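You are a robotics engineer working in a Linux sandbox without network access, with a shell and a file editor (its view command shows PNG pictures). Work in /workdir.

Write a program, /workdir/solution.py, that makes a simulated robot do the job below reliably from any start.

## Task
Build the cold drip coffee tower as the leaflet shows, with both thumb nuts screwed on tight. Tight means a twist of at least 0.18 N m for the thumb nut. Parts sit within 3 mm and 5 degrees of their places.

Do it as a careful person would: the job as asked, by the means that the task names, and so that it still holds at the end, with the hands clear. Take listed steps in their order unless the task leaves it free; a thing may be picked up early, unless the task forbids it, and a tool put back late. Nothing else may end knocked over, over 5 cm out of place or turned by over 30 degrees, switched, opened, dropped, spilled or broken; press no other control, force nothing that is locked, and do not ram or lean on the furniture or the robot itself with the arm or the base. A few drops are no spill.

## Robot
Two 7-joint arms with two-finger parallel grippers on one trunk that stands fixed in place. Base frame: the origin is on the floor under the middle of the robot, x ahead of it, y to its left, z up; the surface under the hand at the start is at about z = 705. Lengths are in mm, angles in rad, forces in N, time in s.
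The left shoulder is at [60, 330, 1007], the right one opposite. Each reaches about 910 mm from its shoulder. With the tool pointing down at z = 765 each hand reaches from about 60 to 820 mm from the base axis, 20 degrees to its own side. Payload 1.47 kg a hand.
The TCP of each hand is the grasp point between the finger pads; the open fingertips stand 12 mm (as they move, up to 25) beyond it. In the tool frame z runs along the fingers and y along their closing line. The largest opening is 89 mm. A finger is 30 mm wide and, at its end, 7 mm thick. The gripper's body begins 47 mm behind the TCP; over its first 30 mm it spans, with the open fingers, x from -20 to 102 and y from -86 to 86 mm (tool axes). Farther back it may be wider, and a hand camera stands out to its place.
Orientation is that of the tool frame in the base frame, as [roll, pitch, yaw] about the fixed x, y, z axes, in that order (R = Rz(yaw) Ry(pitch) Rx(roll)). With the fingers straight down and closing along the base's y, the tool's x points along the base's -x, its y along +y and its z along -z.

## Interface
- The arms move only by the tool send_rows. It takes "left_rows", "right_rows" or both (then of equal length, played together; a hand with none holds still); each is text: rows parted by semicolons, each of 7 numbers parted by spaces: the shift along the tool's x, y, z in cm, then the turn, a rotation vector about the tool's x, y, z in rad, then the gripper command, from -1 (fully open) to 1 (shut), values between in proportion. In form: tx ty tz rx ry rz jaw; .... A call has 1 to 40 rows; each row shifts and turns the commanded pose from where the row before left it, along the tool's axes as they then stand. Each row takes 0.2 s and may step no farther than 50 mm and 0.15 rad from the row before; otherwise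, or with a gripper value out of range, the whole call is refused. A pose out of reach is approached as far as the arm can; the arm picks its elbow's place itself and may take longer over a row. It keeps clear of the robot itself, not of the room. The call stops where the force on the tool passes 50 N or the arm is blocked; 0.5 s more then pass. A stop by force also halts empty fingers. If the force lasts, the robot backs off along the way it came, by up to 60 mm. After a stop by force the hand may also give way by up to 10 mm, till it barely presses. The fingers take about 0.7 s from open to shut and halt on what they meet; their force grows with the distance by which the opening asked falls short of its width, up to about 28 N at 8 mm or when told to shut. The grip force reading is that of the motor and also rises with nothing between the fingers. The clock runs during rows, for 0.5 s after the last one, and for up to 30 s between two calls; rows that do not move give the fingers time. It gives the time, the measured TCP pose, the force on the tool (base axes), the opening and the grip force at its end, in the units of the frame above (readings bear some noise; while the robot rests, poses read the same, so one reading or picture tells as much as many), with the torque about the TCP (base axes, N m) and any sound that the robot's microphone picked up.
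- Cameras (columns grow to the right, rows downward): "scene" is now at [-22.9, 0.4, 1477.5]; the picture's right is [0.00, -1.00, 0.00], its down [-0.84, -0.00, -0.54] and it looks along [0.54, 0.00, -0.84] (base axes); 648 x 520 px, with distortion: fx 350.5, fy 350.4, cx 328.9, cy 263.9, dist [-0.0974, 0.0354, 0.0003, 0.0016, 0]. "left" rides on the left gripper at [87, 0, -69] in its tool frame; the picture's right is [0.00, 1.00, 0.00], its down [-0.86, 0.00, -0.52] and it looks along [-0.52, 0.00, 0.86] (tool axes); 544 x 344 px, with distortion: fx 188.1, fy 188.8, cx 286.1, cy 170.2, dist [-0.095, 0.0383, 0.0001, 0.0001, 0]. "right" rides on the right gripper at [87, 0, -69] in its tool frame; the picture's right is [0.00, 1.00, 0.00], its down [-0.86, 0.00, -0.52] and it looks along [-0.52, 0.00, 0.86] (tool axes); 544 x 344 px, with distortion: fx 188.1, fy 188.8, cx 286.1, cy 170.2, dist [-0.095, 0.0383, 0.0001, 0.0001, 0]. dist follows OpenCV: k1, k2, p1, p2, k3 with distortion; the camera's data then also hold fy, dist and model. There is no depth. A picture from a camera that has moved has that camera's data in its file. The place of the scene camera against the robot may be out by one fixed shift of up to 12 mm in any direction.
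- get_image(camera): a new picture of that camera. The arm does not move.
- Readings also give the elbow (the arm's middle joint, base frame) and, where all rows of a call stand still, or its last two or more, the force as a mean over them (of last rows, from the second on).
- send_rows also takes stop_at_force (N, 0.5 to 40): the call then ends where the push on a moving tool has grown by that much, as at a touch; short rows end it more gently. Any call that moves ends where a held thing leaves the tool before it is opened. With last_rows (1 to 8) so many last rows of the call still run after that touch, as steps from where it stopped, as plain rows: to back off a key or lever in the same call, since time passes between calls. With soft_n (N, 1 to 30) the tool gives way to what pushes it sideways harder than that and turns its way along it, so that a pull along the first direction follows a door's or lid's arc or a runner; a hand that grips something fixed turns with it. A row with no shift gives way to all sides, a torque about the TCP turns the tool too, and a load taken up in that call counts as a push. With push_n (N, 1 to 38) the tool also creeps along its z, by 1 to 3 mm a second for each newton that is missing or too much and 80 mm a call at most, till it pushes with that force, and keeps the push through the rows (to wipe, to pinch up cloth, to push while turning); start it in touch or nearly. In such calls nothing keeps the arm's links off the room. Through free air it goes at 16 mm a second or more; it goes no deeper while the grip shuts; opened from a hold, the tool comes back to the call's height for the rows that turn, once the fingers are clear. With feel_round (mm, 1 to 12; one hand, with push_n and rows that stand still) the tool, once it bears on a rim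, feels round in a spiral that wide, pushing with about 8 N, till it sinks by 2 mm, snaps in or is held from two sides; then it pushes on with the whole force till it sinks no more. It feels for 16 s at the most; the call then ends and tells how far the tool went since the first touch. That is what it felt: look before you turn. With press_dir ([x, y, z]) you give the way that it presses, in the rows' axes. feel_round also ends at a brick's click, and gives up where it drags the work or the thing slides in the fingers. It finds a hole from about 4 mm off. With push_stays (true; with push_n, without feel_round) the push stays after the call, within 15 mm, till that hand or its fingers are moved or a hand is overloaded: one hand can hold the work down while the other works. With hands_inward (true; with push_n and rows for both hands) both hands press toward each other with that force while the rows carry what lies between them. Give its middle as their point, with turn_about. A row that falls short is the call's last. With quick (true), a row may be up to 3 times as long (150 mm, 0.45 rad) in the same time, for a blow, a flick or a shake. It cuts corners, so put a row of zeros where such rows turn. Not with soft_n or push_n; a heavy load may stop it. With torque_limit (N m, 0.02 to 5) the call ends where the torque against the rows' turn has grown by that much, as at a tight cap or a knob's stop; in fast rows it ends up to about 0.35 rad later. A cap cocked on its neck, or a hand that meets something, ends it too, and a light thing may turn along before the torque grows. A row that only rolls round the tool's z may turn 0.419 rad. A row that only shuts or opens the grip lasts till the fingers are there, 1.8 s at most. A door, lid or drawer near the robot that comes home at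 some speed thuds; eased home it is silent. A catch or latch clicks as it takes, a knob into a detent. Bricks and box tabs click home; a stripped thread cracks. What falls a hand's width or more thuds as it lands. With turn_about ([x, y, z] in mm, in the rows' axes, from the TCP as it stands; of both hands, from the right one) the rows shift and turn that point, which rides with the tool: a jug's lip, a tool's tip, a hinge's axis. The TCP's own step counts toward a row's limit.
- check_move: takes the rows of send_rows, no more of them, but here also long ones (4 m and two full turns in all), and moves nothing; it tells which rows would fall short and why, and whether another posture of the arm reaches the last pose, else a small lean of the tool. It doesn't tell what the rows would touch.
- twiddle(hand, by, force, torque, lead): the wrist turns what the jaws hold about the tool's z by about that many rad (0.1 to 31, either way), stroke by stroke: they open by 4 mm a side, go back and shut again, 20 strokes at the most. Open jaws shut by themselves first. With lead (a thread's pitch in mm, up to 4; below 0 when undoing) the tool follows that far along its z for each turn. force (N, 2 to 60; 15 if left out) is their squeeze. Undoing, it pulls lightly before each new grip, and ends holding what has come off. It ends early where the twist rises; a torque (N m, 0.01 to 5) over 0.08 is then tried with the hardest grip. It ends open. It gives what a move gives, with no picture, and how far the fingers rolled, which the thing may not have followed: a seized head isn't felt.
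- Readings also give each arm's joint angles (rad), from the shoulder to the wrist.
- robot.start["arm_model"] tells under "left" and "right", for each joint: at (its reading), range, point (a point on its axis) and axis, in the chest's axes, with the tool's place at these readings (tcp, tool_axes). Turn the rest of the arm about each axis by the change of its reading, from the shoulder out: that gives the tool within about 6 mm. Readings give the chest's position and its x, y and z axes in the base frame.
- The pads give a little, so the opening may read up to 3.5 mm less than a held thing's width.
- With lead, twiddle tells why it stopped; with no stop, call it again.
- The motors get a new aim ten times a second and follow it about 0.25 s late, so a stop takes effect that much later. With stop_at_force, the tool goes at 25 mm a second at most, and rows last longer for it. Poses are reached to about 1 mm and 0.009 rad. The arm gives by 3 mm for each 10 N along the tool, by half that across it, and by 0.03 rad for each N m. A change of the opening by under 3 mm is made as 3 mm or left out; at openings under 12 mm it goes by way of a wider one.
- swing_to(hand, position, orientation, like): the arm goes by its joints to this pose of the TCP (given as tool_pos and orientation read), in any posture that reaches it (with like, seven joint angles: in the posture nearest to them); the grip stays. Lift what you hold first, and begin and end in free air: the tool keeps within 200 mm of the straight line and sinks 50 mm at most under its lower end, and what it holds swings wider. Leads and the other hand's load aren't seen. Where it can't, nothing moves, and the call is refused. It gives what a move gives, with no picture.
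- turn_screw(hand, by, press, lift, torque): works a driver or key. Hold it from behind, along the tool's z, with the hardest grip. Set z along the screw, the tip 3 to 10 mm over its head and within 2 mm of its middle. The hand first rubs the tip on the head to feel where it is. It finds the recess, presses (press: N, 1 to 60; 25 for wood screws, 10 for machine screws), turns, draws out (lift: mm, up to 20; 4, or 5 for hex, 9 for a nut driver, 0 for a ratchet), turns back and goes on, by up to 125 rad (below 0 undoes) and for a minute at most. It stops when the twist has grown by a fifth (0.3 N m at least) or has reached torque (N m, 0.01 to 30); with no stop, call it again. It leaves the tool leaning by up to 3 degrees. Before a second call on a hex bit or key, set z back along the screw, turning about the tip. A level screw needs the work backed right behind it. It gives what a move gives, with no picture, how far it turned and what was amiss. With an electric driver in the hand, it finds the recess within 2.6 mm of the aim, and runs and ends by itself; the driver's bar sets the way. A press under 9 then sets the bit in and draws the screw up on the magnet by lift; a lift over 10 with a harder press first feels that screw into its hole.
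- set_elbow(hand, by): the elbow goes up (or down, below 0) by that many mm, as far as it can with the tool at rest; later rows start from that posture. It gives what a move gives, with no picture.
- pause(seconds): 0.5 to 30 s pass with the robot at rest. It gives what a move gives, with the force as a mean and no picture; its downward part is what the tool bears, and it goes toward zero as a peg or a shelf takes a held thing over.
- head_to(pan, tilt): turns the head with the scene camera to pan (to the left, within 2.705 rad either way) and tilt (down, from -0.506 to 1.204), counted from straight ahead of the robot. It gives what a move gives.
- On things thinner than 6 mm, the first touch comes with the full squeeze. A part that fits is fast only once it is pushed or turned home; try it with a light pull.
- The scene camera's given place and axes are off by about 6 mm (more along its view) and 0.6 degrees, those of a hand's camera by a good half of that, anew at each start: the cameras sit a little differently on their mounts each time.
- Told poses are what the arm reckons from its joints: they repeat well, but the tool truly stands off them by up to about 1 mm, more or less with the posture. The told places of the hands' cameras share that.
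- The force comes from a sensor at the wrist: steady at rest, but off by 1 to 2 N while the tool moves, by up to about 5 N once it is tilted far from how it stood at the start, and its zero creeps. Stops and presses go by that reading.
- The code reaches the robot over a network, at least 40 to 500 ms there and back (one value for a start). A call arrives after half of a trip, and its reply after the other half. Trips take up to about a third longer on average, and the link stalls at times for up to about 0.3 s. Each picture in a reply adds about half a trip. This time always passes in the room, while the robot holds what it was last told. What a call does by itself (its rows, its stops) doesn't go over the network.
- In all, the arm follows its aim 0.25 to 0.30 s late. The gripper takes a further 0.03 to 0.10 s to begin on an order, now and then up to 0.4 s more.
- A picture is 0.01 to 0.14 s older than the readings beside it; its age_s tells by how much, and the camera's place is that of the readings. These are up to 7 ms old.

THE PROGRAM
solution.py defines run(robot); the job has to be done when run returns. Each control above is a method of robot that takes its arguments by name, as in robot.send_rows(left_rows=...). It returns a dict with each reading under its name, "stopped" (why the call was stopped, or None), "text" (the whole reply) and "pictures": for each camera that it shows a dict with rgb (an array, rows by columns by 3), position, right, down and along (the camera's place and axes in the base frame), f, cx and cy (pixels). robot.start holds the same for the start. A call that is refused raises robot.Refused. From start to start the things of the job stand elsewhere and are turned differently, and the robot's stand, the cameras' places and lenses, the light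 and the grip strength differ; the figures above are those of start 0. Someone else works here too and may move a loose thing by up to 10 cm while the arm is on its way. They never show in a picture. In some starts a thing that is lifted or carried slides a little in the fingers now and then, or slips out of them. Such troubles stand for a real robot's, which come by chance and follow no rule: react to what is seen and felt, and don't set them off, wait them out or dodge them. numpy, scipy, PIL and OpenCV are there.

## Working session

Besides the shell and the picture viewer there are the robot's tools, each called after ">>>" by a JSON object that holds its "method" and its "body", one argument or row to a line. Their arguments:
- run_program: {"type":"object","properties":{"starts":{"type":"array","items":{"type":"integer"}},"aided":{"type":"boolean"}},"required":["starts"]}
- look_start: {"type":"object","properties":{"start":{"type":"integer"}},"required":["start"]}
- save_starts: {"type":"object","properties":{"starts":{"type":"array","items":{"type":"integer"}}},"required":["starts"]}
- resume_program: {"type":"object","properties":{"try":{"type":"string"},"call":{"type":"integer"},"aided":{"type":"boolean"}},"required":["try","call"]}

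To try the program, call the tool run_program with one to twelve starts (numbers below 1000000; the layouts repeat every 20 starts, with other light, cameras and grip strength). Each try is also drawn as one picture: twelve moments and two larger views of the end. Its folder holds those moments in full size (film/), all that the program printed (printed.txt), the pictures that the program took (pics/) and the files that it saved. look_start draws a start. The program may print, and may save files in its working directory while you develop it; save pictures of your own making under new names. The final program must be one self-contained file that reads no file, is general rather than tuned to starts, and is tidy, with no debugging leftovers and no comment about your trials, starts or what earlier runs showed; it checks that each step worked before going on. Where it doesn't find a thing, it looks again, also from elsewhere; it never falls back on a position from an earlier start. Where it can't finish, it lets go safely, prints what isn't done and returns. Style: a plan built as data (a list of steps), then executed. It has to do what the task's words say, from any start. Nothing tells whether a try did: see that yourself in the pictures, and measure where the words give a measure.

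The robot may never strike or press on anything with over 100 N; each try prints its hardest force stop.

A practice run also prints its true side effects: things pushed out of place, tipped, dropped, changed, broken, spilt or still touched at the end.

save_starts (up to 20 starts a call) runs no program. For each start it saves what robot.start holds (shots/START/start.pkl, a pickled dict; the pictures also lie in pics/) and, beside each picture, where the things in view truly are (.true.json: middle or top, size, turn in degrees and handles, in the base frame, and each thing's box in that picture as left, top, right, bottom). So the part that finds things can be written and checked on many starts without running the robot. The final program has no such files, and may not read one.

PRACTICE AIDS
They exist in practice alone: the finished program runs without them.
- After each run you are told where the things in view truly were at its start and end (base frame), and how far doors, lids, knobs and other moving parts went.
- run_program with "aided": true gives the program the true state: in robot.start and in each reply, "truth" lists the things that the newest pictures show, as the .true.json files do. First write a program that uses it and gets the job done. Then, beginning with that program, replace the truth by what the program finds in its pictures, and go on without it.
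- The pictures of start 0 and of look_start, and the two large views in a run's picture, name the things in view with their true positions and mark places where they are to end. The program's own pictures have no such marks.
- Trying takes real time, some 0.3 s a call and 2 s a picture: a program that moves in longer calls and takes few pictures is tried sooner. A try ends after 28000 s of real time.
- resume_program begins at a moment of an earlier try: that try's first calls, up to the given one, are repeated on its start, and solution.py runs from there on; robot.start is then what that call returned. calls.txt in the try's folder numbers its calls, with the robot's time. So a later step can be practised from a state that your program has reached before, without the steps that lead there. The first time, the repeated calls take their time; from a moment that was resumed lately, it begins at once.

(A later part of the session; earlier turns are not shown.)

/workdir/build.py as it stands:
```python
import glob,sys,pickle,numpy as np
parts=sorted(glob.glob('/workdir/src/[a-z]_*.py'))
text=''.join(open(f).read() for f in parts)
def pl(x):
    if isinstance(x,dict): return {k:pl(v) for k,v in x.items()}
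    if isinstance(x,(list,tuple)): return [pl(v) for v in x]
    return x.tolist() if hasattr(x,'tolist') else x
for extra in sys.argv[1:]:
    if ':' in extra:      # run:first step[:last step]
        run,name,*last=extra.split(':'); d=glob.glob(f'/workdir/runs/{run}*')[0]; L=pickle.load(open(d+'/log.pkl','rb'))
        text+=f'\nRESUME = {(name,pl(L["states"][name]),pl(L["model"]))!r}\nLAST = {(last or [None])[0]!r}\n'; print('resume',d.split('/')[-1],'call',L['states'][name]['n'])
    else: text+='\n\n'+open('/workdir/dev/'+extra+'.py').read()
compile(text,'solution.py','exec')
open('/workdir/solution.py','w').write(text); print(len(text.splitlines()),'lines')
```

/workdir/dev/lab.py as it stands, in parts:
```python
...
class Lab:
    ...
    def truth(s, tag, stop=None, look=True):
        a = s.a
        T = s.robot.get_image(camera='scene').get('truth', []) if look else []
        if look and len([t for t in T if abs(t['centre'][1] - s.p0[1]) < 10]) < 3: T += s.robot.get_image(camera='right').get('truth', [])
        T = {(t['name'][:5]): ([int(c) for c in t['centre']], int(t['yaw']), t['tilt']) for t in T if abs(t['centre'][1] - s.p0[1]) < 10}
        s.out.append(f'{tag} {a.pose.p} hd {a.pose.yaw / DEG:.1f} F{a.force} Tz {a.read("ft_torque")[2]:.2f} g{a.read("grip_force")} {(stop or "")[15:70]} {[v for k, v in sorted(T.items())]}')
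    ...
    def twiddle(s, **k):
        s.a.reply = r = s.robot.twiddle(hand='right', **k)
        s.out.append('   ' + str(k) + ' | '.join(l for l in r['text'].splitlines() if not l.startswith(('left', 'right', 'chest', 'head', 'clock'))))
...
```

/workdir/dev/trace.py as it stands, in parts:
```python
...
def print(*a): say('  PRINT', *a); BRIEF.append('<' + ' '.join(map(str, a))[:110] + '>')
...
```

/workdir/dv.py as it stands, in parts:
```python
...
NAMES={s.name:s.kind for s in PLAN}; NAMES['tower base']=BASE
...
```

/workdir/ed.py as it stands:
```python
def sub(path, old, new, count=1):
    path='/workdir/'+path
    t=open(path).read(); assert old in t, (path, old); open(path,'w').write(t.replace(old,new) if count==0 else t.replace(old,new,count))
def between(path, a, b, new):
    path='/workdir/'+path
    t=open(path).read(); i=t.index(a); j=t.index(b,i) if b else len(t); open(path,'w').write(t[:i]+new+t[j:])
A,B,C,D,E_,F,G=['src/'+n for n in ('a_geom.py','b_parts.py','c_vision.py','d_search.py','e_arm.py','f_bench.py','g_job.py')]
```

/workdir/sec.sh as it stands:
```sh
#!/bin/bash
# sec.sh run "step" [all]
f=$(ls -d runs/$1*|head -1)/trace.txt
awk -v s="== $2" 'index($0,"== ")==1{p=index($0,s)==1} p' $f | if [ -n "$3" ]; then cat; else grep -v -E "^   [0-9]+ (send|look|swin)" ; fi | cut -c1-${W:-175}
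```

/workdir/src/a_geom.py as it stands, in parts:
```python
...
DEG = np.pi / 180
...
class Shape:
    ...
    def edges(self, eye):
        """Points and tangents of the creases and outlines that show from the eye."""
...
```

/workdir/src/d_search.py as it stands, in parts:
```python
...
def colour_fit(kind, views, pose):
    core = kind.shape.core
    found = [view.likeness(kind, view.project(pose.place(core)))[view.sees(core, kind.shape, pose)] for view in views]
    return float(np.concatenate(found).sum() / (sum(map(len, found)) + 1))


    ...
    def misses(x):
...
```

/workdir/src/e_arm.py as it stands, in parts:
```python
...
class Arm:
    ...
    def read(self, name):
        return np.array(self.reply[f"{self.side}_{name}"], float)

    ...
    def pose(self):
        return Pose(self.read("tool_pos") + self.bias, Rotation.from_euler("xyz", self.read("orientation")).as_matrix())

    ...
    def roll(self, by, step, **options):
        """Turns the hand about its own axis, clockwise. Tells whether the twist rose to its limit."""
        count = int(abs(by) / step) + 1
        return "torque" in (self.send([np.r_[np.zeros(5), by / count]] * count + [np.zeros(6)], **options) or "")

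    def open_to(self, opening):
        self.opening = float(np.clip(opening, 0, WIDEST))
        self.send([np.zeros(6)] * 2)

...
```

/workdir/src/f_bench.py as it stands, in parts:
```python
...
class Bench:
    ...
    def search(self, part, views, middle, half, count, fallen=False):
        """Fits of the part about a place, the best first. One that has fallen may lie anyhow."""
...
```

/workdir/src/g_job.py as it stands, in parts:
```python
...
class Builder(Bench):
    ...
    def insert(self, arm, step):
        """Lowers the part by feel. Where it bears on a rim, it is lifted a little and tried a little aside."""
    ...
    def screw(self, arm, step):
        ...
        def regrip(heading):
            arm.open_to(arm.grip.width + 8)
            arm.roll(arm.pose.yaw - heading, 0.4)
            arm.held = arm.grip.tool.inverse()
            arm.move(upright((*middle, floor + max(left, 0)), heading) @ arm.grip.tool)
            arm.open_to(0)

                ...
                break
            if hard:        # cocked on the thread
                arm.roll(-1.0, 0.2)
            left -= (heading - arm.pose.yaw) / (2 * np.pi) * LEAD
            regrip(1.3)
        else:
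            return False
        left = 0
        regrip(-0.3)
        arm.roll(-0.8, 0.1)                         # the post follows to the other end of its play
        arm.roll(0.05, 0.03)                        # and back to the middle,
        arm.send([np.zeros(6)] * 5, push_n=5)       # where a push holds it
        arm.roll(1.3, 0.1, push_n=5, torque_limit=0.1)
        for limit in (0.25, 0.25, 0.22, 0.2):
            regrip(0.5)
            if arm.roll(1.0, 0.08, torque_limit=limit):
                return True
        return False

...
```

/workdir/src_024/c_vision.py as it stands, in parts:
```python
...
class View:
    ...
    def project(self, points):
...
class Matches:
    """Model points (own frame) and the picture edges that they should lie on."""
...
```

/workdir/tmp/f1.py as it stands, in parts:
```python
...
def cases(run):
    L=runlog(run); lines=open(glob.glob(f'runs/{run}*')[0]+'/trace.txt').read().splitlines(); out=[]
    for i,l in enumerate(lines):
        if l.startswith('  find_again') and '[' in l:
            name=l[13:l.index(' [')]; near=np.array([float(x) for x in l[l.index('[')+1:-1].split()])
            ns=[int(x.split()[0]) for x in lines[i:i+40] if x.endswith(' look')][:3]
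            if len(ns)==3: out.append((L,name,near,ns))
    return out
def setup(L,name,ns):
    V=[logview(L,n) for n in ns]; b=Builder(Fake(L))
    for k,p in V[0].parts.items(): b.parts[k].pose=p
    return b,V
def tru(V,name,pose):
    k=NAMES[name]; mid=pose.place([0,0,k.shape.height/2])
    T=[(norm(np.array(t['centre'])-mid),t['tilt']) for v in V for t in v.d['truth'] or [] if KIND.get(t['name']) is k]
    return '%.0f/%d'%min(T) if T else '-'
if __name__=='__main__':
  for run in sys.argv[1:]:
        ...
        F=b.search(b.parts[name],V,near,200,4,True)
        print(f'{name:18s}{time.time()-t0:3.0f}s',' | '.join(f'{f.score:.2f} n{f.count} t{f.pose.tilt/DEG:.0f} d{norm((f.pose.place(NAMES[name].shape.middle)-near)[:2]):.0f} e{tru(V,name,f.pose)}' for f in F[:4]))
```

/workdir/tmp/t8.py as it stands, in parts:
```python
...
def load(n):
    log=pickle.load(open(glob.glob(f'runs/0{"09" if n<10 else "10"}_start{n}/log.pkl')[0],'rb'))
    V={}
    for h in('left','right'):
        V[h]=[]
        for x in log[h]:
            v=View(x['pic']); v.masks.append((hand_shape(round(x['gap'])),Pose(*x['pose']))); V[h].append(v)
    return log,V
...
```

```bash
cd /workdir && cat > dev/x.py <<'EOF'
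def experiment(L, a):
    def peek(tag):
        a.open_to(34); L.truth(tag + ' open'); a.open_to(0)
    L.truth('start'); a.open_to(34); L.truth('open'); L.robot.pause(seconds=10); L.truth('10 s'); a.open_to(0); L.truth('shut')
    for k in range(8):
        L.roll(-0.02, 0.02); L.truth(f'back {k}', look=k % 2 == 1)
    peek('')
    for k in range(12):
        L.roll(0.025, 0.025); L.truth(f'fwd {k}', look=k % 2 == 1)
    peek('')
    s = L.roll(-0.25, 0.012, torque_limit=0.06); L.truth('slow back', s); peek('')
    a.open_to(34)
EOF
python3 build.py lab x
```

```text
1445 lines
```

>>> {"method": "resume_program", "body": {
  "try": "029_start109",
  "call": 498,
  "aided": true
}}

```text
start 109: the program ran to its end; ended at 974 s after 49 calls; force stops 0; side effects: none; picture: runs/030_start109/film.png
truly, at the start (base frame, mm): tower base middle [575.0, -91.0, 717.0], turned -93.0 degrees; long post middle [657.0, -289.0, 792.0], turned -87.0 degrees; short post middle [664.0, -429.0, 762.0], turned -87.0 degrees; long post middle [661.0, -359.0, 792.0], turned -87.0 degrees; short post middle [667.0, -499.0, 762.0], turned -87.0 degrees; drip jug middle [661.0, 97.0, 749.0], turned -88.0 degrees; jug funnel middle [478.0, 99.0, 719.0], turned -88.0 degrees; cup shelf middle [389.0, -181.0, 711.0], turned 99.0 degrees; grounds cup middle [662.0, 200.0, 741.0], turned -88.0 degrees; sieve disc middle [564.0, 247.0, 734.0], turned -88.0 degrees; cup lid middle [475.0, 194.0, 719.0], turned -88.0 degrees; flask shelf middle [581.0, -358.0, 723.0], turned -87.0 degrees; water flask middle [655.0, 301.0, 761.0], turned -88.0 degrees; valve needle middle [569.0, 148.0, 775.0], turned -88.0 degrees; flask lid middle [473.0, 289.0, 719.0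], turned -88.0 degrees; thumb nut middle [502.0, -502.0, 718.0], turned -87.0 degrees
truly, at the end (base frame, mm): tower base middle [575.0, -91.0, 717.0], turned -93.0 degrees; long post middle [579.0, -21.0, 798.0], turned -3.0 degrees; short post middle [579.0, -22.0, 919.0], turned -3.0 degrees; long post middle [571.0, -161.0, 797.0], turned -4.0 degrees; short post middle [571.0, -161.0, 919.0], turned 86.0 degrees; drip jug middle [576.0, -90.0, 763.0], turned -90.0 degrees; jug funnel middle [575.0, -90.0, 806.0], turned -89.0 degrees; cup shelf middle [575.0, -91.0, 860.0], turned 87.0 degrees; grounds cup middle [576.0, -92.0, 868.0], turned -165.0 degrees; cup lid middle [576.0, -93.0, 903.0], turned -98.0 degrees; flask shelf middle [575.0, -91.0, 957.0], turned 87.0 degrees; water flask middle [655.0, 301.0, 761.0], turned -88.0 degrees; valve needle middle [569.0, 148.0, 775.0], turned -88.0 degrees; flask lid middle [473.0, 289.0, 719.0], turned -88.0 degrees; thumb nut middle [571.0, -161.0, 972.0], turned -73.0 degrees; thumb nut middle [582.0, -498.0, 718.0], turned -87.0 degrees
```

```bash
cd /workdir && cat runs/030*/lab.txt | sed -e 's/F\[[^]]*\]//' | cut -c1-260
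```

```text
start [ 571.9 -160.6  994. ] hd 16.7  Tz 0.07 g27.4  [([570, -161, 798], -6, 0), ([570, -161, 920], 80, 1), ([569, -161, 972], -78, 1)]
open [ 572.  -160.7  993.9] hd 16.7  Tz 0.02 g0.1  [([571, -161, 797], -6, 0), ([571, -161, 919], 85, 0), ([571, -161, 972], -73, 0)]
10 s [ 572.  -160.7  993.9] hd 16.7  Tz 0.02 g0.1  [([571, -161, 797], -6, 0), ([571, -161, 919], 85, 0), ([571, -161, 972], -73, 0)]
shut [ 572.1 -160.7  994. ] hd 16.7  Tz 0.02 g28.3  [([571, -161, 798], -6, 0), ([571, -161, 919], 85, 0), ([571, -161, 972], -73, 0)]
back 0 [ 572.1 -160.8  994.1] hd 17.6  Tz -0.02 g27.8  []
back 1 [ 572.1 -160.9  994.3] hd 19.1  Tz -0.03 g27.7  [([571, -161, 798], -5, 0), ([571, -161, 920], 88, 0), ([571, -161, 972], -71, 0)]
back 2 [ 572.2 -161.   994.4] hd 20.0  Tz -0.03 g27.6  []
back 3 [ 572.  -160.7  994.6] hd 20.9  Tz -0.03 g28.4  [([571, -161, 798], -4, 0), ([571, -161, 920], 89, 0), ([571, -161, 972], -69, 0)]
back 4 [ 572.4 -160.4  994.6] hd 22.2  Tz -0.08 g27.8  []
back 5 [ 572.4 -160.8  994.6] hd 23.3  Tz -0.10 g28.0  [([571, -161, 798], -2, 0), ([571, -160, 920], 92, 1), ([571, -161, 972], -67, 1)]
back 6 [ 572.6 -160.8  994.8] hd 24.6  Tz -0.10 g28.3  []
back 7 [ 572.9 -160.9  994.9] hd 25.8  Tz -0.11 g27.7  [([571, -161, 798], -1, 0), ([571, -161, 920], 93, 1), ([572, -161, 972], -65, 1)]
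 open [ 571.9 -160.6  994. ] hd 25.9  Tz 0.02 g0.1  [([571, -161, 797], -3, 0), ([571, -161, 919], 85, 0), ([571, -161, 972], -73, 0)]
fwd 0 [ 572.  -160.6  994.3] hd 24.4  Tz 0.06 g27.7  []
fwd 1 [ 571.9 -160.7  994.4] hd 23.1  Tz 0.09 g27.7  [([570, -161, 798], -4, 0), ([570, -161, 920], 82, 0), ([570, -161, 972], -76, 0)]
fwd 2 [ 571.8 -160.6  994.5] hd 21.8  Tz 0.12 g28.0  []
fwd 3 [ 571.7 -160.7  994.7] hd 20.5  Tz 0.14 g28.3  [([571, -161, 798], -6, 0), ([570, -161, 920], 80, 0), ([570, -161, 972], -78, 0)]
fwd 4 [ 571.8 -160.8  994.7] hd 19.2  Tz 0.19 g28.3  []
fwd 5 [ 571.8 -160.6  994.7] hd 17.6  Tz 0.22 g27.9  [([571, -161, 798], -6, 0), ([570, -160, 920], 79, 1), ([570, -161, 972], -79, 1)]
fwd 6 [ 571.8 -160.9  994.7] hd 16.4  Tz 0.24 g27.6  []
fwd 7 [ 571.9 -160.7  994.7] hd 14.7  Tz 0.23 g27.5  [([571, -161, 798], -7, 0), ([570, -161, 920], 78, 1), ([570, -161, 972], -80, 1)]
fwd 8 [ 572.  -161.4  994.6] hd 13.5  Tz 0.22 g28.0  []
fwd 9 [ 571.7 -160.4  994.6] hd 11.9  Tz 0.22 g28.0  [([570, -160, 798], -7, 0), ([570, -160, 920], 78, 1), ([569, -161, 972], -81, 1)]
fwd 10 [ 571.7 -160.3  994.7] hd 10.7  Tz 0.22 g27.8  []
fwd 11 [ 571.7 -160.4  994.6] hd 9.3  Tz 0.21 g27.8  [([570, -161, 798], -7, 0), ([569, -160, 920], 79, 1), ([569, -161, 972], -81, 1)]
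 open [ 572.2 -160.   994. ] hd 8.8  Tz 0.02 g0.0  [([571, -161, 797], -5, 0), ([571, -161, 919], 86, 0), ([571, -161, 972], -74, 0)]
slow back [ 572.6 -161.   994.7] hd 11.8  Tz -0.03 g28.3 5 (right hand): the torque grew by the amount asked; th [([571, -161, 798], -4, 0), ([571, -161, 920], 89, 0), ([571, -161, 972], -71, 0)]
 open [ 572.8 -160.9  994.8] hd 11.8  Tz 0.02 g0.0  [([571, -161, 797], -4, 0), ([571, -161, 919], 86, 0), ([571, -161, 972], -73, 0)]
```

```bash
cd /workdir && cat > tmp/o2.py <<'EOF'
import glob,re,pickle,numpy as np,sys
for d in sorted(sum([glob.glob(f'runs/{r}_*') for r in sys.argv[1:]],[])):
    try: L=pickle.load(open(d+'/log.pkl','rb'))
    except Exception: continue
    if 'water flask' not in L['states']: continue
    lines=open(d+'/trace.txt').read().splitlines(); out=[]
    base=[t for v in L['views'] for t in v['truth'] or [] if t['name']=='tower base']
    if not base: continue
    for nm,post in (('first thumb nut','first short post'),('second thumb nut','second short post')):
        i=next(k for k,l in enumerate(lines) if l.startswith('== '+nm)); j=next(k for k in range(i+1,len(lines)) if lines[k].startswith('== '))
        sec=lines[i:j]; rows=[(re.search(r"torque_limit': ([\d.]+)",l)[1],re.search(r'row (\d+)',l)[1]) for l in sec if 'torque_limit' in l and 'stopped' in l]
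        p=L['states']['water flask']['parts'][post][0]
        tw=[(t['yaw']-base[-1]['yaw']+45)%90-45 for v in L['views'] if v['n']>L['states']['water flask']['n']-2 for t in v['truth'] or [] if t['name']=='short post' and abs(t['centre'][1]-p[1])<20]
        out.append(f"{' '.join(a+':'+b for a,b in rows):28s} twist {tw[-1] if tw else None}")
    print(d[5:], ' | '.join(out))
EOF
python3 tmp/o2.py 024 025 027
```

```text
024_start5 0.08:12 0.1:8 0.25:5         twist -1.0 | 0.08:12 0.1:8 0.25:3         twist -2.0
024_start6 0.08:3 0.1:6 0.25:5          twist -2.0 | 0.08:12 0.1:8 0.25:4         twist -1.0
024_start8 0.08:12 0.1:5 0.25:4         twist -3.0 | 0.08:11 0.1:5 0.25:5         twist -1.0
025_start15 0.08:12 0.1:9 0.25:7         twist -1.0 | 0.08:5 0.1:6 0.25:3          twist -1.0
025_start2 0.08:11 0.1:9 0.25:6         twist -3.0 | 0.08:12 0.1:8 0.25:5         twist -1.0
025_start3 0.08:4 0.1:6 0.25:6          twist -1.0 | 0.08:11 0.1:13 0.25:8        twist -2.0
027_start107 0.08:11 0.1:8 0.25:4         twist 0.0 | 0.08:12 0.1:8 0.25:5         twist 1.0
027_start109 0.08:2 0.1:4 0.25:4          twist -5.0 | 0.08:2 0.1:3 0.25:3          twist -5.0
027_start110 0.08:12 0.1:8 0.25:5         twist -1.0 | 0.08:11 0.1:8 0.25:7         twist -2.0
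027_start111 0.08:7 0.1:4 0.25:4          twist -3.0 | 0.08:12 0.1:7 0.25:4         twist 2.0
027_start112 0.08:9 0.1:8 0.25:8          twist 0.0 | 0.08:6 0.1:7 0.25:7          twist -2.0
027_start113 0.08:3 0.1:4 0.25:12         twist -4.0 | 0.08:11 0.1:8 0.22:6         twist 0.0
```

```bash
cd /workdir && cat > dev/x.py <<'EOF'
def experiment(L, a):
    def peek(tag):
        a.open_to(34); L.truth(tag + ' open'); a.open_to(0)
    L.truth('start'); L.regrip(993.6, -1.0); L.truth('regrip')
    for k in range(7):
        s = L.roll(-0.3, 0.1, torque_limit=1.0); L.truth(f'back {k}', s)
    peek('')
    L.regrip(994.6, 1.3)
    s = L.roll(2.6, 0.25); L.truth('hard', s)
    L.regrip(993.6, 1.3)
    s = L.roll(2.6, 0.25); L.truth('hard', s); peek('')
    L.regrip(993.6, -1.0)
    for k in range(4):
        s = L.roll(-0.5, 0.1); L.truth(f'back {k}', s)
    peek('')
    a.open_to(34)
    a.reply = r = L.robot.twiddle(hand='right', by=-0.8, force=60); L.truth('twiddle')
    L.out.append(' | '.join(l for l in r['text'].splitlines() if not l.startswith(('left', 'right', 'chest', 'head', 'clock'))))
EOF
python3 build.py lab x
```

```text
1451 lines
```

>>> {"method": "resume_program", "body": {
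  "try": "027_start109",
  "call": 485,
  "aided": true
}}

```text
start 109: the program ran to its end; ended at 977 s after 56 calls; force stops 0; side effects: none; picture: runs/031_start109/film.png
truly, at the start (base frame, mm): tower base middle [575.0, -91.0, 717.0], turned -93.0 degrees; long post middle [657.0, -289.0, 792.0], turned -87.0 degrees; short post middle [664.0, -429.0, 762.0], turned -87.0 degrees; long post middle [661.0, -359.0, 792.0], turned -87.0 degrees; short post middle [667.0, -499.0, 762.0], turned -87.0 degrees; drip jug middle [661.0, 97.0, 749.0], turned -88.0 degrees; jug funnel middle [478.0, 99.0, 719.0], turned -88.0 degrees; cup shelf middle [389.0, -181.0, 711.0], turned 99.0 degrees; grounds cup middle [662.0, 200.0, 741.0], turned -88.0 degrees; sieve disc middle [564.0, 247.0, 734.0], turned -88.0 degrees; cup lid middle [475.0, 194.0, 719.0], turned -88.0 degrees; flask shelf middle [581.0, -358.0, 723.0], turned -87.0 degrees; water flask middle [655.0, 301.0, 761.0], turned -88.0 degrees; valve needle middle [569.0, 148.0, 775.0], turned -88.0 degrees; flask lid middle [473.0, 289.0, 719.0], turned -88.0 degrees; thumb nut middle [502.0, -502.0, 718.0], turned -87.0 degrees
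truly, at the end (base frame, mm): tower base middle [575.0, -91.0, 717.0], turned -93.0 degrees; long post middle [579.0, -21.0, 798.0], turned -4.0 degrees; short post middle [579.0, -22.0, 919.0], turned -6.0 degrees; long post middle [571.0, -161.0, 797.0], turned -2.0 degrees; short post middle [571.0, -161.0, 919.0], turned 91.0 degrees; drip jug middle [576.0, -90.0, 763.0], turned -90.0 degrees; jug funnel middle [575.0, -90.0, 806.0], turned -89.0 degrees; cup shelf middle [575.0, -91.0, 860.0], turned 87.0 degrees; grounds cup middle [575.0, -92.0, 868.0], turned -165.0 degrees; sieve disc middle [576.0, -92.0, 865.0], turned -111.0 degrees; cup lid middle [576.0, -92.0, 903.0], turned -99.0 degrees; flask shelf middle [575.0, -92.0, 957.0], turned 87.0 degrees; water flask middle [655.0, 301.0, 761.0], turned -88.0 degrees; valve needle middle [569.0, 148.0, 775.0], turned -88.0 degrees; flask lid middle [473.0, 289.0, 719.0], turned -88.0 degrees; thumb nut middle [571.0, -161.0, 972.0], turned 44.0 degrees
```

```bash
cd /workdir; cat runs/031*/lab.txt | sed -e 's/F\[[^]]*\]//' | cut -c1-260
```

```text
start [ 573.8 -160.5  994.1] hd 68.3  Tz -0.05 g27.4  [([571, -161, 798], -4, 0), ([572, -161, 920], 87, 1), ([573, -162, 972], -72, 1)]
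regrip [ 573.7 -160.6  993.7] hd -56.9  Tz 0.02 g27.8  [([571, -161, 798], -5, 0), ([573, -161, 919], 82, 1), ([573, -161, 972], -78, 1)]
back 0 [ 573.9 -160.3  994.5] hd -40.1  Tz -0.07 g27.7  [([572, -161, 798], -3, 1), ([574, -161, 920], 89, 2), ([575, -161, 972], -70, 2)]
back 1 [ 574.1 -160.4  994.4] hd -22.6  Tz -0.09 g27.9  [([572, -161, 798], -2, 1), ([575, -161, 920], 91, 2), ([577, -162, 973], -61, 2)]
back 2 [ 574.1 -160.8  994.2] hd -5.5  Tz -0.03 g28.4  [([572, -160, 798], -2, 1), ([575, -160, 920], 90, 2), ([577, -161, 972], -44, 2)]
back 3 [ 574.  -160.1  994.4] hd 11.8  Tz -0.03 g27.8  [([572, -160, 798], -2, 1), ([575, -159, 920], 88, 2), ([577, -159, 973], -26, 2)]
back 4 [ 574.2 -160.3  994.3] hd 28.8  Tz -0.04 g28.0  [([572, -160, 798], -2, 1), ([575, -158, 920], 88, 2), ([577, -158, 973], -9, 2)]
back 5 [ 573.9 -161.   994.1] hd 46.1  Tz -0.03 g28.3  [([572, -160, 798], -2, 1), ([575, -158, 920], 87, 1), ([576, -158, 972], 8, 1)]
back 6 [ 574.1 -160.2  994. ] hd 63.6  Tz 0.00 g27.9  [([572, -159, 798], -3, 1), ([574, -157, 920], 87, 1), ([575, -157, 972], 26, 1)]
 open [ 573.7 -160.2  993.1] hd 63.1  Tz 0.02 g0.0  [([571, -161, 797], -3, 0), ([571, -161, 919], 86, 0), ([571, -161, 972], 25, 0)]
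hard [ 573.6 -160.1  994.8] hd -74.1  Tz 0.21 g28.2  [([571, -161, 798], -7, 1), ([573, -161, 920], 78, 1), ([574, -162, 972], -81, 1)]
hard [ 573.6 -161.3  994.2] hd -74.5  Tz 0.23 g27.8  [([571, -160, 798], -7, 1), ([572, -160, 920], 78, 1), ([573, -160, 972], -82, 1)]
 open [ 573.6 -161.3  994.2] hd -74.4  Tz 0.01 g0.0  [([571, -161, 797], -6, 0), ([571, -161, 919], 83, 0), ([571, -161, 972], -77, 0)]
back 0 [ 574.1 -160.8  993.6] hd -29.1  Tz -0.18 g27.8  [([572, -161, 798], -1, 1), ([574, -161, 920], 93, 2), ([576, -162, 973], -67, 2)]
back 1 [ 574.2 -160.9  993.6] hd -0.5  Tz -0.09 g28.0  [([572, -161, 798], -1, 1), ([576, -160, 921], 93, 3), ([578, -161, 973], -59, 3)]
back 2 [ 574.9 -160.9  993.7] hd 28.5  Tz -0.03 g27.8  [([573, -160, 798], -2, 2), ([576, -158, 921], 90, 2), ([578, -158, 973], -29, 2)]
back 3 [ 574.5 -160.7  993.4] hd 57.0  Tz -0.03 g27.9  [([572, -159, 798], -2, 2), ([575, -157, 920], 88, 1), ([576, -157, 973], -1, 1)]
 open [ 574.2 -160.6  993.4] hd 57.0  Tz 0.02 g0.2  [([571, -161, 797], -3, 0), ([571, -161, 919], 87, 0), ([571, -161, 972], -1, 0)]
twiddle [ 574.  -160.6  993.6] hd 102.9  Tz 0.03 g0.0  [([571, -161, 797], -2, 0), ([571, -161, 919], 91, 0), ([571, -161, 972], 44, 0)]
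fingers rolled: -0.803 | strokes: 1
```

```bash
cd /workdir && cat > tmp/e42.py <<'EOF'
import sys; sys.path.insert(0,'/workdir')
from ed import *
sub(G,'''        regrip(-0.3)
        arm.roll(-0.8, 0.1)                         # the post follows to the other end of its play
        arm.roll(0.05, 0.03) ''','''        regrip(-0.7)
        arm.roll(-1.4, 0.1)                         # the post follows to the other end of its play
        arm.roll(0.04, 0.03) ''')
sub(G,'arm.roll(1.3, 0.1, push_n=5, torque_limit=0.1)','arm.roll(2.0, 0.1, push_n=5, torque_limit=0.1)')
EOF
python3 tmp/e42.py; (OMP_NUM_THREADS=1 python3 tmp/f1.py 026_start9 > tmp/f1a.txt & OMP_NUM_THREADS=1 python3 tmp/f1.py 026_start10 > tmp/f1b.txt; wait; cat tmp/f1a.txt tmp/f1b.txt); ./sec.sh 027_start110 "first thumb nut" | head -24
```

```text
drip jug            7s 0.58 n920 t0 d1 e3/0 | 0.29 n666 t90 d9 e8/0 | 0.27 n693 t99 d11 e11/0 | 0.25 n697 t96 d9 e11/0
jug funnel          1s 0.38 n460 t0 d2 e2/0 | 0.09 n458 t0 d19 e19/0
first long post     7s 0.40 n664 t98 d97 e3/97 | 0.40 n664 t97 d97 e3/97 | 0.35 n666 t83 d86 e13/97 | 0.34 n647 t82 d97 e3/97
second long post    4s 0.35 n586 t1 d1 e2/0 | 0.10 n633 t0 d195 e196/0 | 0.07 n562 t1 d197 e197/0
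cup shelf           7s 0.43 n1235 t2 d45 e2/0 | 0.43 n1228 t5 d45 e2/0 | 0.19 n1238 t3 d53 e14/0 | 0.18 n1260 t1 d35 e13/0
grounds cup        13s 0.56 n793 t1 d1 e2/0 | 0.55 n790 t0 d1 e2/0 | 0.21 n731 t105 d12 e12/0 | 0.21 n738 t108 d16 e16/0
sieve disc          4s 0.60 n554 t0 d1 e2/0 | 0.18 n214 t109 d124 e125/0 | 0.07 n263 t113 d126 e126/0
cup lid             4s 0.69 n464 t1 d1 e2/0 | 0.69 n464 t1 d1 e2/0 | 0.69 n465 t1 d1 e2/0 | 0.69 n466 t0 d1 e2/0
first short post    6s 0.31 n516 t0 d1 e3/0 | 0.25 n466 t95 d164 e170/0 | 0.22 n493 t100 d174 e183/0 | 0.07 n535 t0 d192 e191/0
second short post   5s 0.41 n362 t39 d38 e3/39 | 0.28 n201 t10 d82 e45/39
flask shelf         9s 0.74 n1211 t1 d7 e3/0 | 0.74 n1211 t1 d7 e3/0 | 0.74 n1209 t1 d7 e3/0 | 0.74 n1231 t1 d7 e3/0
first thumb nut     3s 0.48 n247 t165 d1 e9/0 | 0.48 n346 t7 d3 e3/0 | 0.43 n325 t97 d2 e3/0 | 0.40 n330 t90 d2 e3/0
second thumb nut    4s 0.43 n350 t0 d5 e73/0 | 0.41 n323 t98 d5 e73/0 | 0.34 n326 t92 d4 e73/0 | 0.22 n332 t68 d127 e70/0
water flask         6s 0.53 n890 t0 d1 e2/0 | 0.23 n918 t86 d2 e5/0 | 0.21 n911 t95 d11 e13/0 | 0.21 n927 t90 d12 e16/0
valve needle        5s 0.47 n723 t91 d209 e217/5 | 0.46 n717 t89 d110 e127/5 | 0.35 n615 t2 d6 e6/5 | 0.30 n742 t91 d203 e211/5
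drip jug            7s 0.57 n918 t0 d1 e2/0 | 0.28 n698 t99 d9 e12/0 | 0.27 n695 t96 d10 e12/0 | 0.26 n725 t87 d21 e19/0
jug funnel          2s 0.43 n461 t7 d1 e1/0 | 0.43 n461 t0 d1 e2/0
first long post     7s 0.18 n640 t0 d29 e14/11 | 0.17 n621 t91 d219 e200/0 | 0.17 n626 t88 d227 e205/0 | 0.17 n623 t90 d236 e212/0
second long post    6s 0.34 n548 t0 d0 e1/0 | 0.16 n610 t89 d63 e90/0 | 0.12 n510 t94 d236 e249/0 | 0.10 n512 t86 d229 e239/0
cup shelf           9s 0.55 n1256 t4 d6 e2/0 | 0.55 n1256 t4 d6 e2/0 | 0.19 n1242 t1 d9 e17/0 | 0.19 n1196 t3 d14 e11/0
grounds cup        11s 0.55 n794 t0 d2 e2/0 | 0.21 n743 t103 d18 e17/0 | 0.19 n790 t95 d4 e6/0 | 0.19 n746 t102 d17 e18/0
sieve disc          5s 0.60 n553 t0 d1 e1/0 | 0.24 n435 t118 d223 e225/0 | 0.23 n397 t111 d207 e209/0 | 0.22 n445 t97 d204 e205/0
cup lid             3s 0.59 n466 t2 d1 e1/0 | 0.58 n465 t2 d1 e2/0 | 0.58 n467 t0 d1 e1/0
first short post    5s 0.30 n517 t0 d0 e2/0 | 0.22 n478 t97 d178 e183/0 | 0.20 n461 t89 d184 e187/0 | 0.19 n504 t90 d184 e189/0
second short post   4s 0.28 n517 t0 d0 e1/0 | 0.11 n156 t88 d129 e137/0 | 0.10 n132 t83 d122 e128/0 | 0.09 n183 t92 d112 e122/0
first thumb nut     4s 0.46 n348 t5 d2 e0/0 | 0.41 n326 t92 d1 e4/0 | 0.38 n327 t92 d1 e5/0 | 0.38 n328 t93 d1 e6/0
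second thumb nut    3s 0.39 n329 t92 d22 e99/0 | 0.37 n326 t90 d21 e98/0 | 0.26 n351 t18 d23 e100/0
water flask         7s 0.31 n919 t90 d39 e4/62 | 0.30 n990 t79 d43 e1/62 | 0.25 n824 t0 d49 e11/62 | 0.23 n987 t92 d60 e18/62
valve needle        5s 0.58 n613 t88 d174 e185/3 | 0.49 n737 t89 d113 e128/3 | 0.47 n739 t88 d120 e133/3 | 0.44 n736 t90 d101 e117/3
flask lid           3s 0.67 n385 t0 d1 e2/0 | 0.20 n379 t12 d18 e20/0 | 0.14 n385 t7 d14 e13/0 | 0.13 n380 t12 d19 e19/0
== first thumb nut at call 359
  pick first thumb nut right grip 0 [ 480.9 -464.   711.1] y-9.8 t[0. 0.] tilt 0
  stays True [0.43] 0.45
  track first thumb nut moved [ 0.1 -0.4 -0.1] [ 481.  -464.4  711. ] y-9.8 t[ 0. -0.] true [-2.  -0.6 -2. ] 0
  stays True [0.47] 0.51
  track first thumb nut moved [ 0.5 -0.9 -0.3] [ 481.5 -465.4  710.8] y-9.8 t[ 0. -0.] true [-2.5  0.4 -1.8] 0
  track first thumb nut moved [-0.1 -0.3 -0.3] [ 481.4 -465.7  710.5] y-9.8 t[-0.  -0.1] true [-2.4  0.7 -1.5] 0
  PRINT first thumb nut: the first thumb nut slipped out of the fingers
  find_again first thumb nut [ 482.2 -466.3  906.5]
  found again [ 480.  -461.1  706.9] y8.7 t[-4.2  0.5] tilt 4 true [-1.3  0.   2.1] 0
  pick first thumb nut right grip 0 [ 480.  -461.1  706.9] y-6.4 t[-4.2  0.5] tilt 4
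  stays True [0.49] 0.45
  track first thumb nut moved [-0.7  0.3  0. ] [ 479.2 -460.8  706.9] y-6.4 t[-2.4 -0.6] true [-0.9 -0.1  2.1] 0
  stays True [0.42] 0.47
  track first thumb nut moved [-0.6 -0.4  0.1] [ 478.7 -461.1  707. ] y-6.4 t[-2.4 -0.5] true [-0.3  0.2  2. ] 0
  track first thumb nut moved [-0.3 -0.1  0.3] [ 478.3 -461.2  707.3] y-6.4 t[-2.2 -1.1] true [0.  0.4 1.7] 0
  held d [0. 0. 0.] [0. 0. 0.] is [ 491.  -130.9 1017.4] y12.8 t[ 0.3 -0. ] 0.68 0.7  true [-0.1  0.9  1.6] 3
  seat d [-0.5 -0.8  0. ] [ 558.7 -116.5  962.4] y102.7 t[0. 0.] 
  held d [0. 0. 0.] [0. 0. 0.] is [ 559.1 -117.4  993. ] y12.8 t[-0.3  0.1] 0.7 0.72  true [-0.   1.4  2. ] 2
  seat d [ 0.1  0.1 -0. ] [ 558.9 -116.4  962.4] y103.4 t[0. 0.] 
  held d [0. 0. 0.] [0. 0. 0.] is [ 558.9 -115.8  980.4] y12.3 t[-0.3 -0.4] 0.71 0.74  true [0.1 0.9 1.6] 2
  seat d [0.1 0.1 0. ] [ 559.  -116.3  962.4] y104.3 t[0. 0.] 
  lined up, off [0.4 0.5 0.5]
  lowered to 5.9 for -5.0 STOP
```

```bash
cd /workdir && cat > tmp/f2.py <<'EOF'
exec(open('/workdir/tmp/f1.py').read().split("if __name__")[0])
def parts(fit,kind):
    A=[[],[]]
    for m in fit.matches:
        p,t=m.view.edges(kind.shape,fit.pose); mm=Matches.near(m.view,fit.pose,p,t,1.5)
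        s=mm.clear*np.exp(-(mm.misses(fit.pose)[0]/.8)**2); al=abs(t[:,2])>.5
        A[0]+=list(s[al]); A[1]+=list(s[~al])
    return '%.2f/%.2f'%tuple(np.mean(a or [0]) for a in A)
for run in sys.argv[1:]:
    for L,name,near,ns in cases(run):
        if not any(w in name for w in ('post','needle','nut','water','sieve')): continue
        b,V=setup(L,name,ns); k=NAMES[name]
        F=b.search(b.parts[name],V,near,200,4,True)
        print(f'{name:18s}',' | '.join(f'{f.score:.2f} {parts(f,k)} c{colour_fit(k,V,f.pose):.2f} t{f.pose.tilt/DEG:.0f} e{tru(V,name,f.pose)}' for f in F[:4]))
EOF
(OMP_NUM_THREADS=1 python3 tmp/f2.py 026_start9 > tmp/f1a.txt & OMP_NUM_THREADS=1 python3 tmp/f2.py 026_start10 > tmp/f1b.txt; wait; cat tmp/f1a.txt tmp/f1b.txt)
cat > tmp/v1.py <<'EOF'
exec(open('/workdir/tmp/f1.py').read().split("if __name__")[0])
rows=[]
for run,nm in (('026_start10','second thumb nut'),('026_start10','first long post'),('026_start10','water flask')):
    for L,name,near,ns in cases(run):
        if name==nm:
            b,V=setup(L,name,ns); row=[]
            for v in V:
                c=v.project(np.r_[near[:2],735]).astype(int); im=np.clip(v.image,0,255).astype(np.uint8)[:,:,::-1]
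                im=cv2.copyMakeBorder(im,80,80,80,80,0)[c[1]+10:c[1]+150,c[0]+10:c[0]+150]
                row.append(cv2.resize(im,None,fx=2.5,fy=2.5,interpolation=cv2.INTER_CUBIC))
            rows.append(np.hstack(row))
cv2.imwrite('tmp/v1.png',np.vstack(rows))
EOF
python3 tmp/v1.py
```

```text
first long post    0.40 0.56/0.50 c0.54 t98 e3/97 | 0.40 0.56/0.50 c0.54 t97 e3/97 | 0.35 0.54/0.41 c0.49 t83 e13/97 | 0.34 0.52/0.36 c0.53 t82 e3/97
second long post   0.35 0.61/0.52 c0.36 t1 e2/0 | 0.10 0.17/0.26 c0.23 t0 e196/0 | 0.07 0.15/0.22 c0.19 t1 e197/0
sieve disc         0.60 0.76/0.68 c0.70 t0 e2/0 | 0.18 0.14/0.54 c0.11 t109 e125/0 | 0.07 0.23/0.15 c0.15 t113 e126/0
first short post   0.31 0.50/0.51 c0.39 t0 e3/0 | 0.25 0.37/0.27 c0.53 t95 e170/0 | 0.22 0.29/0.37 c0.45 t100 e183/0 | 0.07 0.08/0.13 c0.50 t0 e191/0
second short post  0.41 0.57/0.62 c0.48 t39 e3/39 | 0.28 0.56/0.20 c0.31 t10 e45/39
first thumb nut    0.48 0.58/0.53 c0.73 t165 e9/0 | 0.48 0.25/0.49 c0.72 t7 e3/0 | 0.43 0.20/0.44 c0.71 t97 e3/0 | 0.40 0.23/0.39 c0.72 t90 e3/0
second thumb nut   0.43 0.35/0.50 c0.70 t0 e73/0 | 0.41 0.19/0.41 c0.68 t98 e73/0 | 0.34 0.29/0.36 c0.68 t92 e73/0 | 0.22 0.47/0.34 c0.30 t68 e70/0
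water flask        0.53 0.68/0.63 c0.71 t0 e2/0 | 0.23 0.36/0.21 c0.68 t86 e5/0 | 0.21 0.27/0.25 c0.68 t95 e13/0 | 0.21 0.26/0.26 c0.63 t90 e16/0
valve needle       0.47 0.07/0.20 c0.45 t91 e217/5 | 0.46 0.06/0.14 c0.47 t89 e127/5 | 0.35 0.53/0.38 c0.48 t2 e6/5 | 0.30 0.71/0.18 c0.26 t91 e211/5
first long post    0.18 0.29/0.34 c0.33 t0 e14/11 | 0.17 0.41/0.13 c0.29 t91 e200/0 | 0.17 0.40/0.13 c0.29 t88 e205/0 | 0.17 0.39/0.13 c0.30 t90 e212/0
second long post   0.34 0.58/0.54 c0.35 t0 e1/0 | 0.16 0.31/0.23 c0.31 t89 e90/0 | 0.12 0.26/0.04 c0.38 t94 e249/0 | 0.10 0.22/0.06 c0.36 t86 e239/0
sieve disc         0.60 0.75/0.65 c0.76 t0 e1/0 | 0.24 0.36/0.38 c0.41 t118 e225/0 | 0.23 0.39/0.34 c0.40 t111 e209/0 | 0.22 0.62/0.29 c0.32 t97 e205/0
first short post   0.30 0.45/0.51 c0.41 t0 e2/0 | 0.22 0.31/0.31 c0.48 t97 e183/0 | 0.20 0.35/0.17 c0.46 t89 e187/0 | 0.19 0.34/0.14 c0.44 t90 e189/0
second short post  0.28 0.47/0.50 c0.34 t0 e1/0 | 0.11 0.65/0.43 c0.03 t88 e137/0 | 0.10 0.54/0.63 c0.03 t83 e128/0 | 0.09 0.63/0.34 c0.03 t92 e122/0
first thumb nut    0.46 0.22/0.45 c0.74 t5 e0/0 | 0.41 0.18/0.39 c0.76 t92 e4/0 | 0.38 0.13/0.35 c0.74 t92 e5/0 | 0.38 0.17/0.34 c0.74 t93 e6/0
second thumb nut   0.39 0.36/0.52 c0.56 t92 e99/0 | 0.37 0.56/0.48 c0.54 t90 e98/0 | 0.26 0.10/0.28 c0.49 t18 e100/0
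water flask        0.31 0.44/0.27 c0.85 t90 e4/62 | 0.30 0.41/0.27 c0.85 t79 e1/62 | 0.25 0.38/0.26 c0.85 t0 e11/62 | 0.23 0.30/0.25 c0.74 t92 e18/62
valve needle       0.58 0.05/0.20 c0.51 t88 e185/3 | 0.49 0.07/0.19 c0.48 t89 e128/3 | 0.47 0.06/0.18 c0.50 t88 e133/3 | 0.44 0.06/0.13 c0.46 t90 e117/3
```

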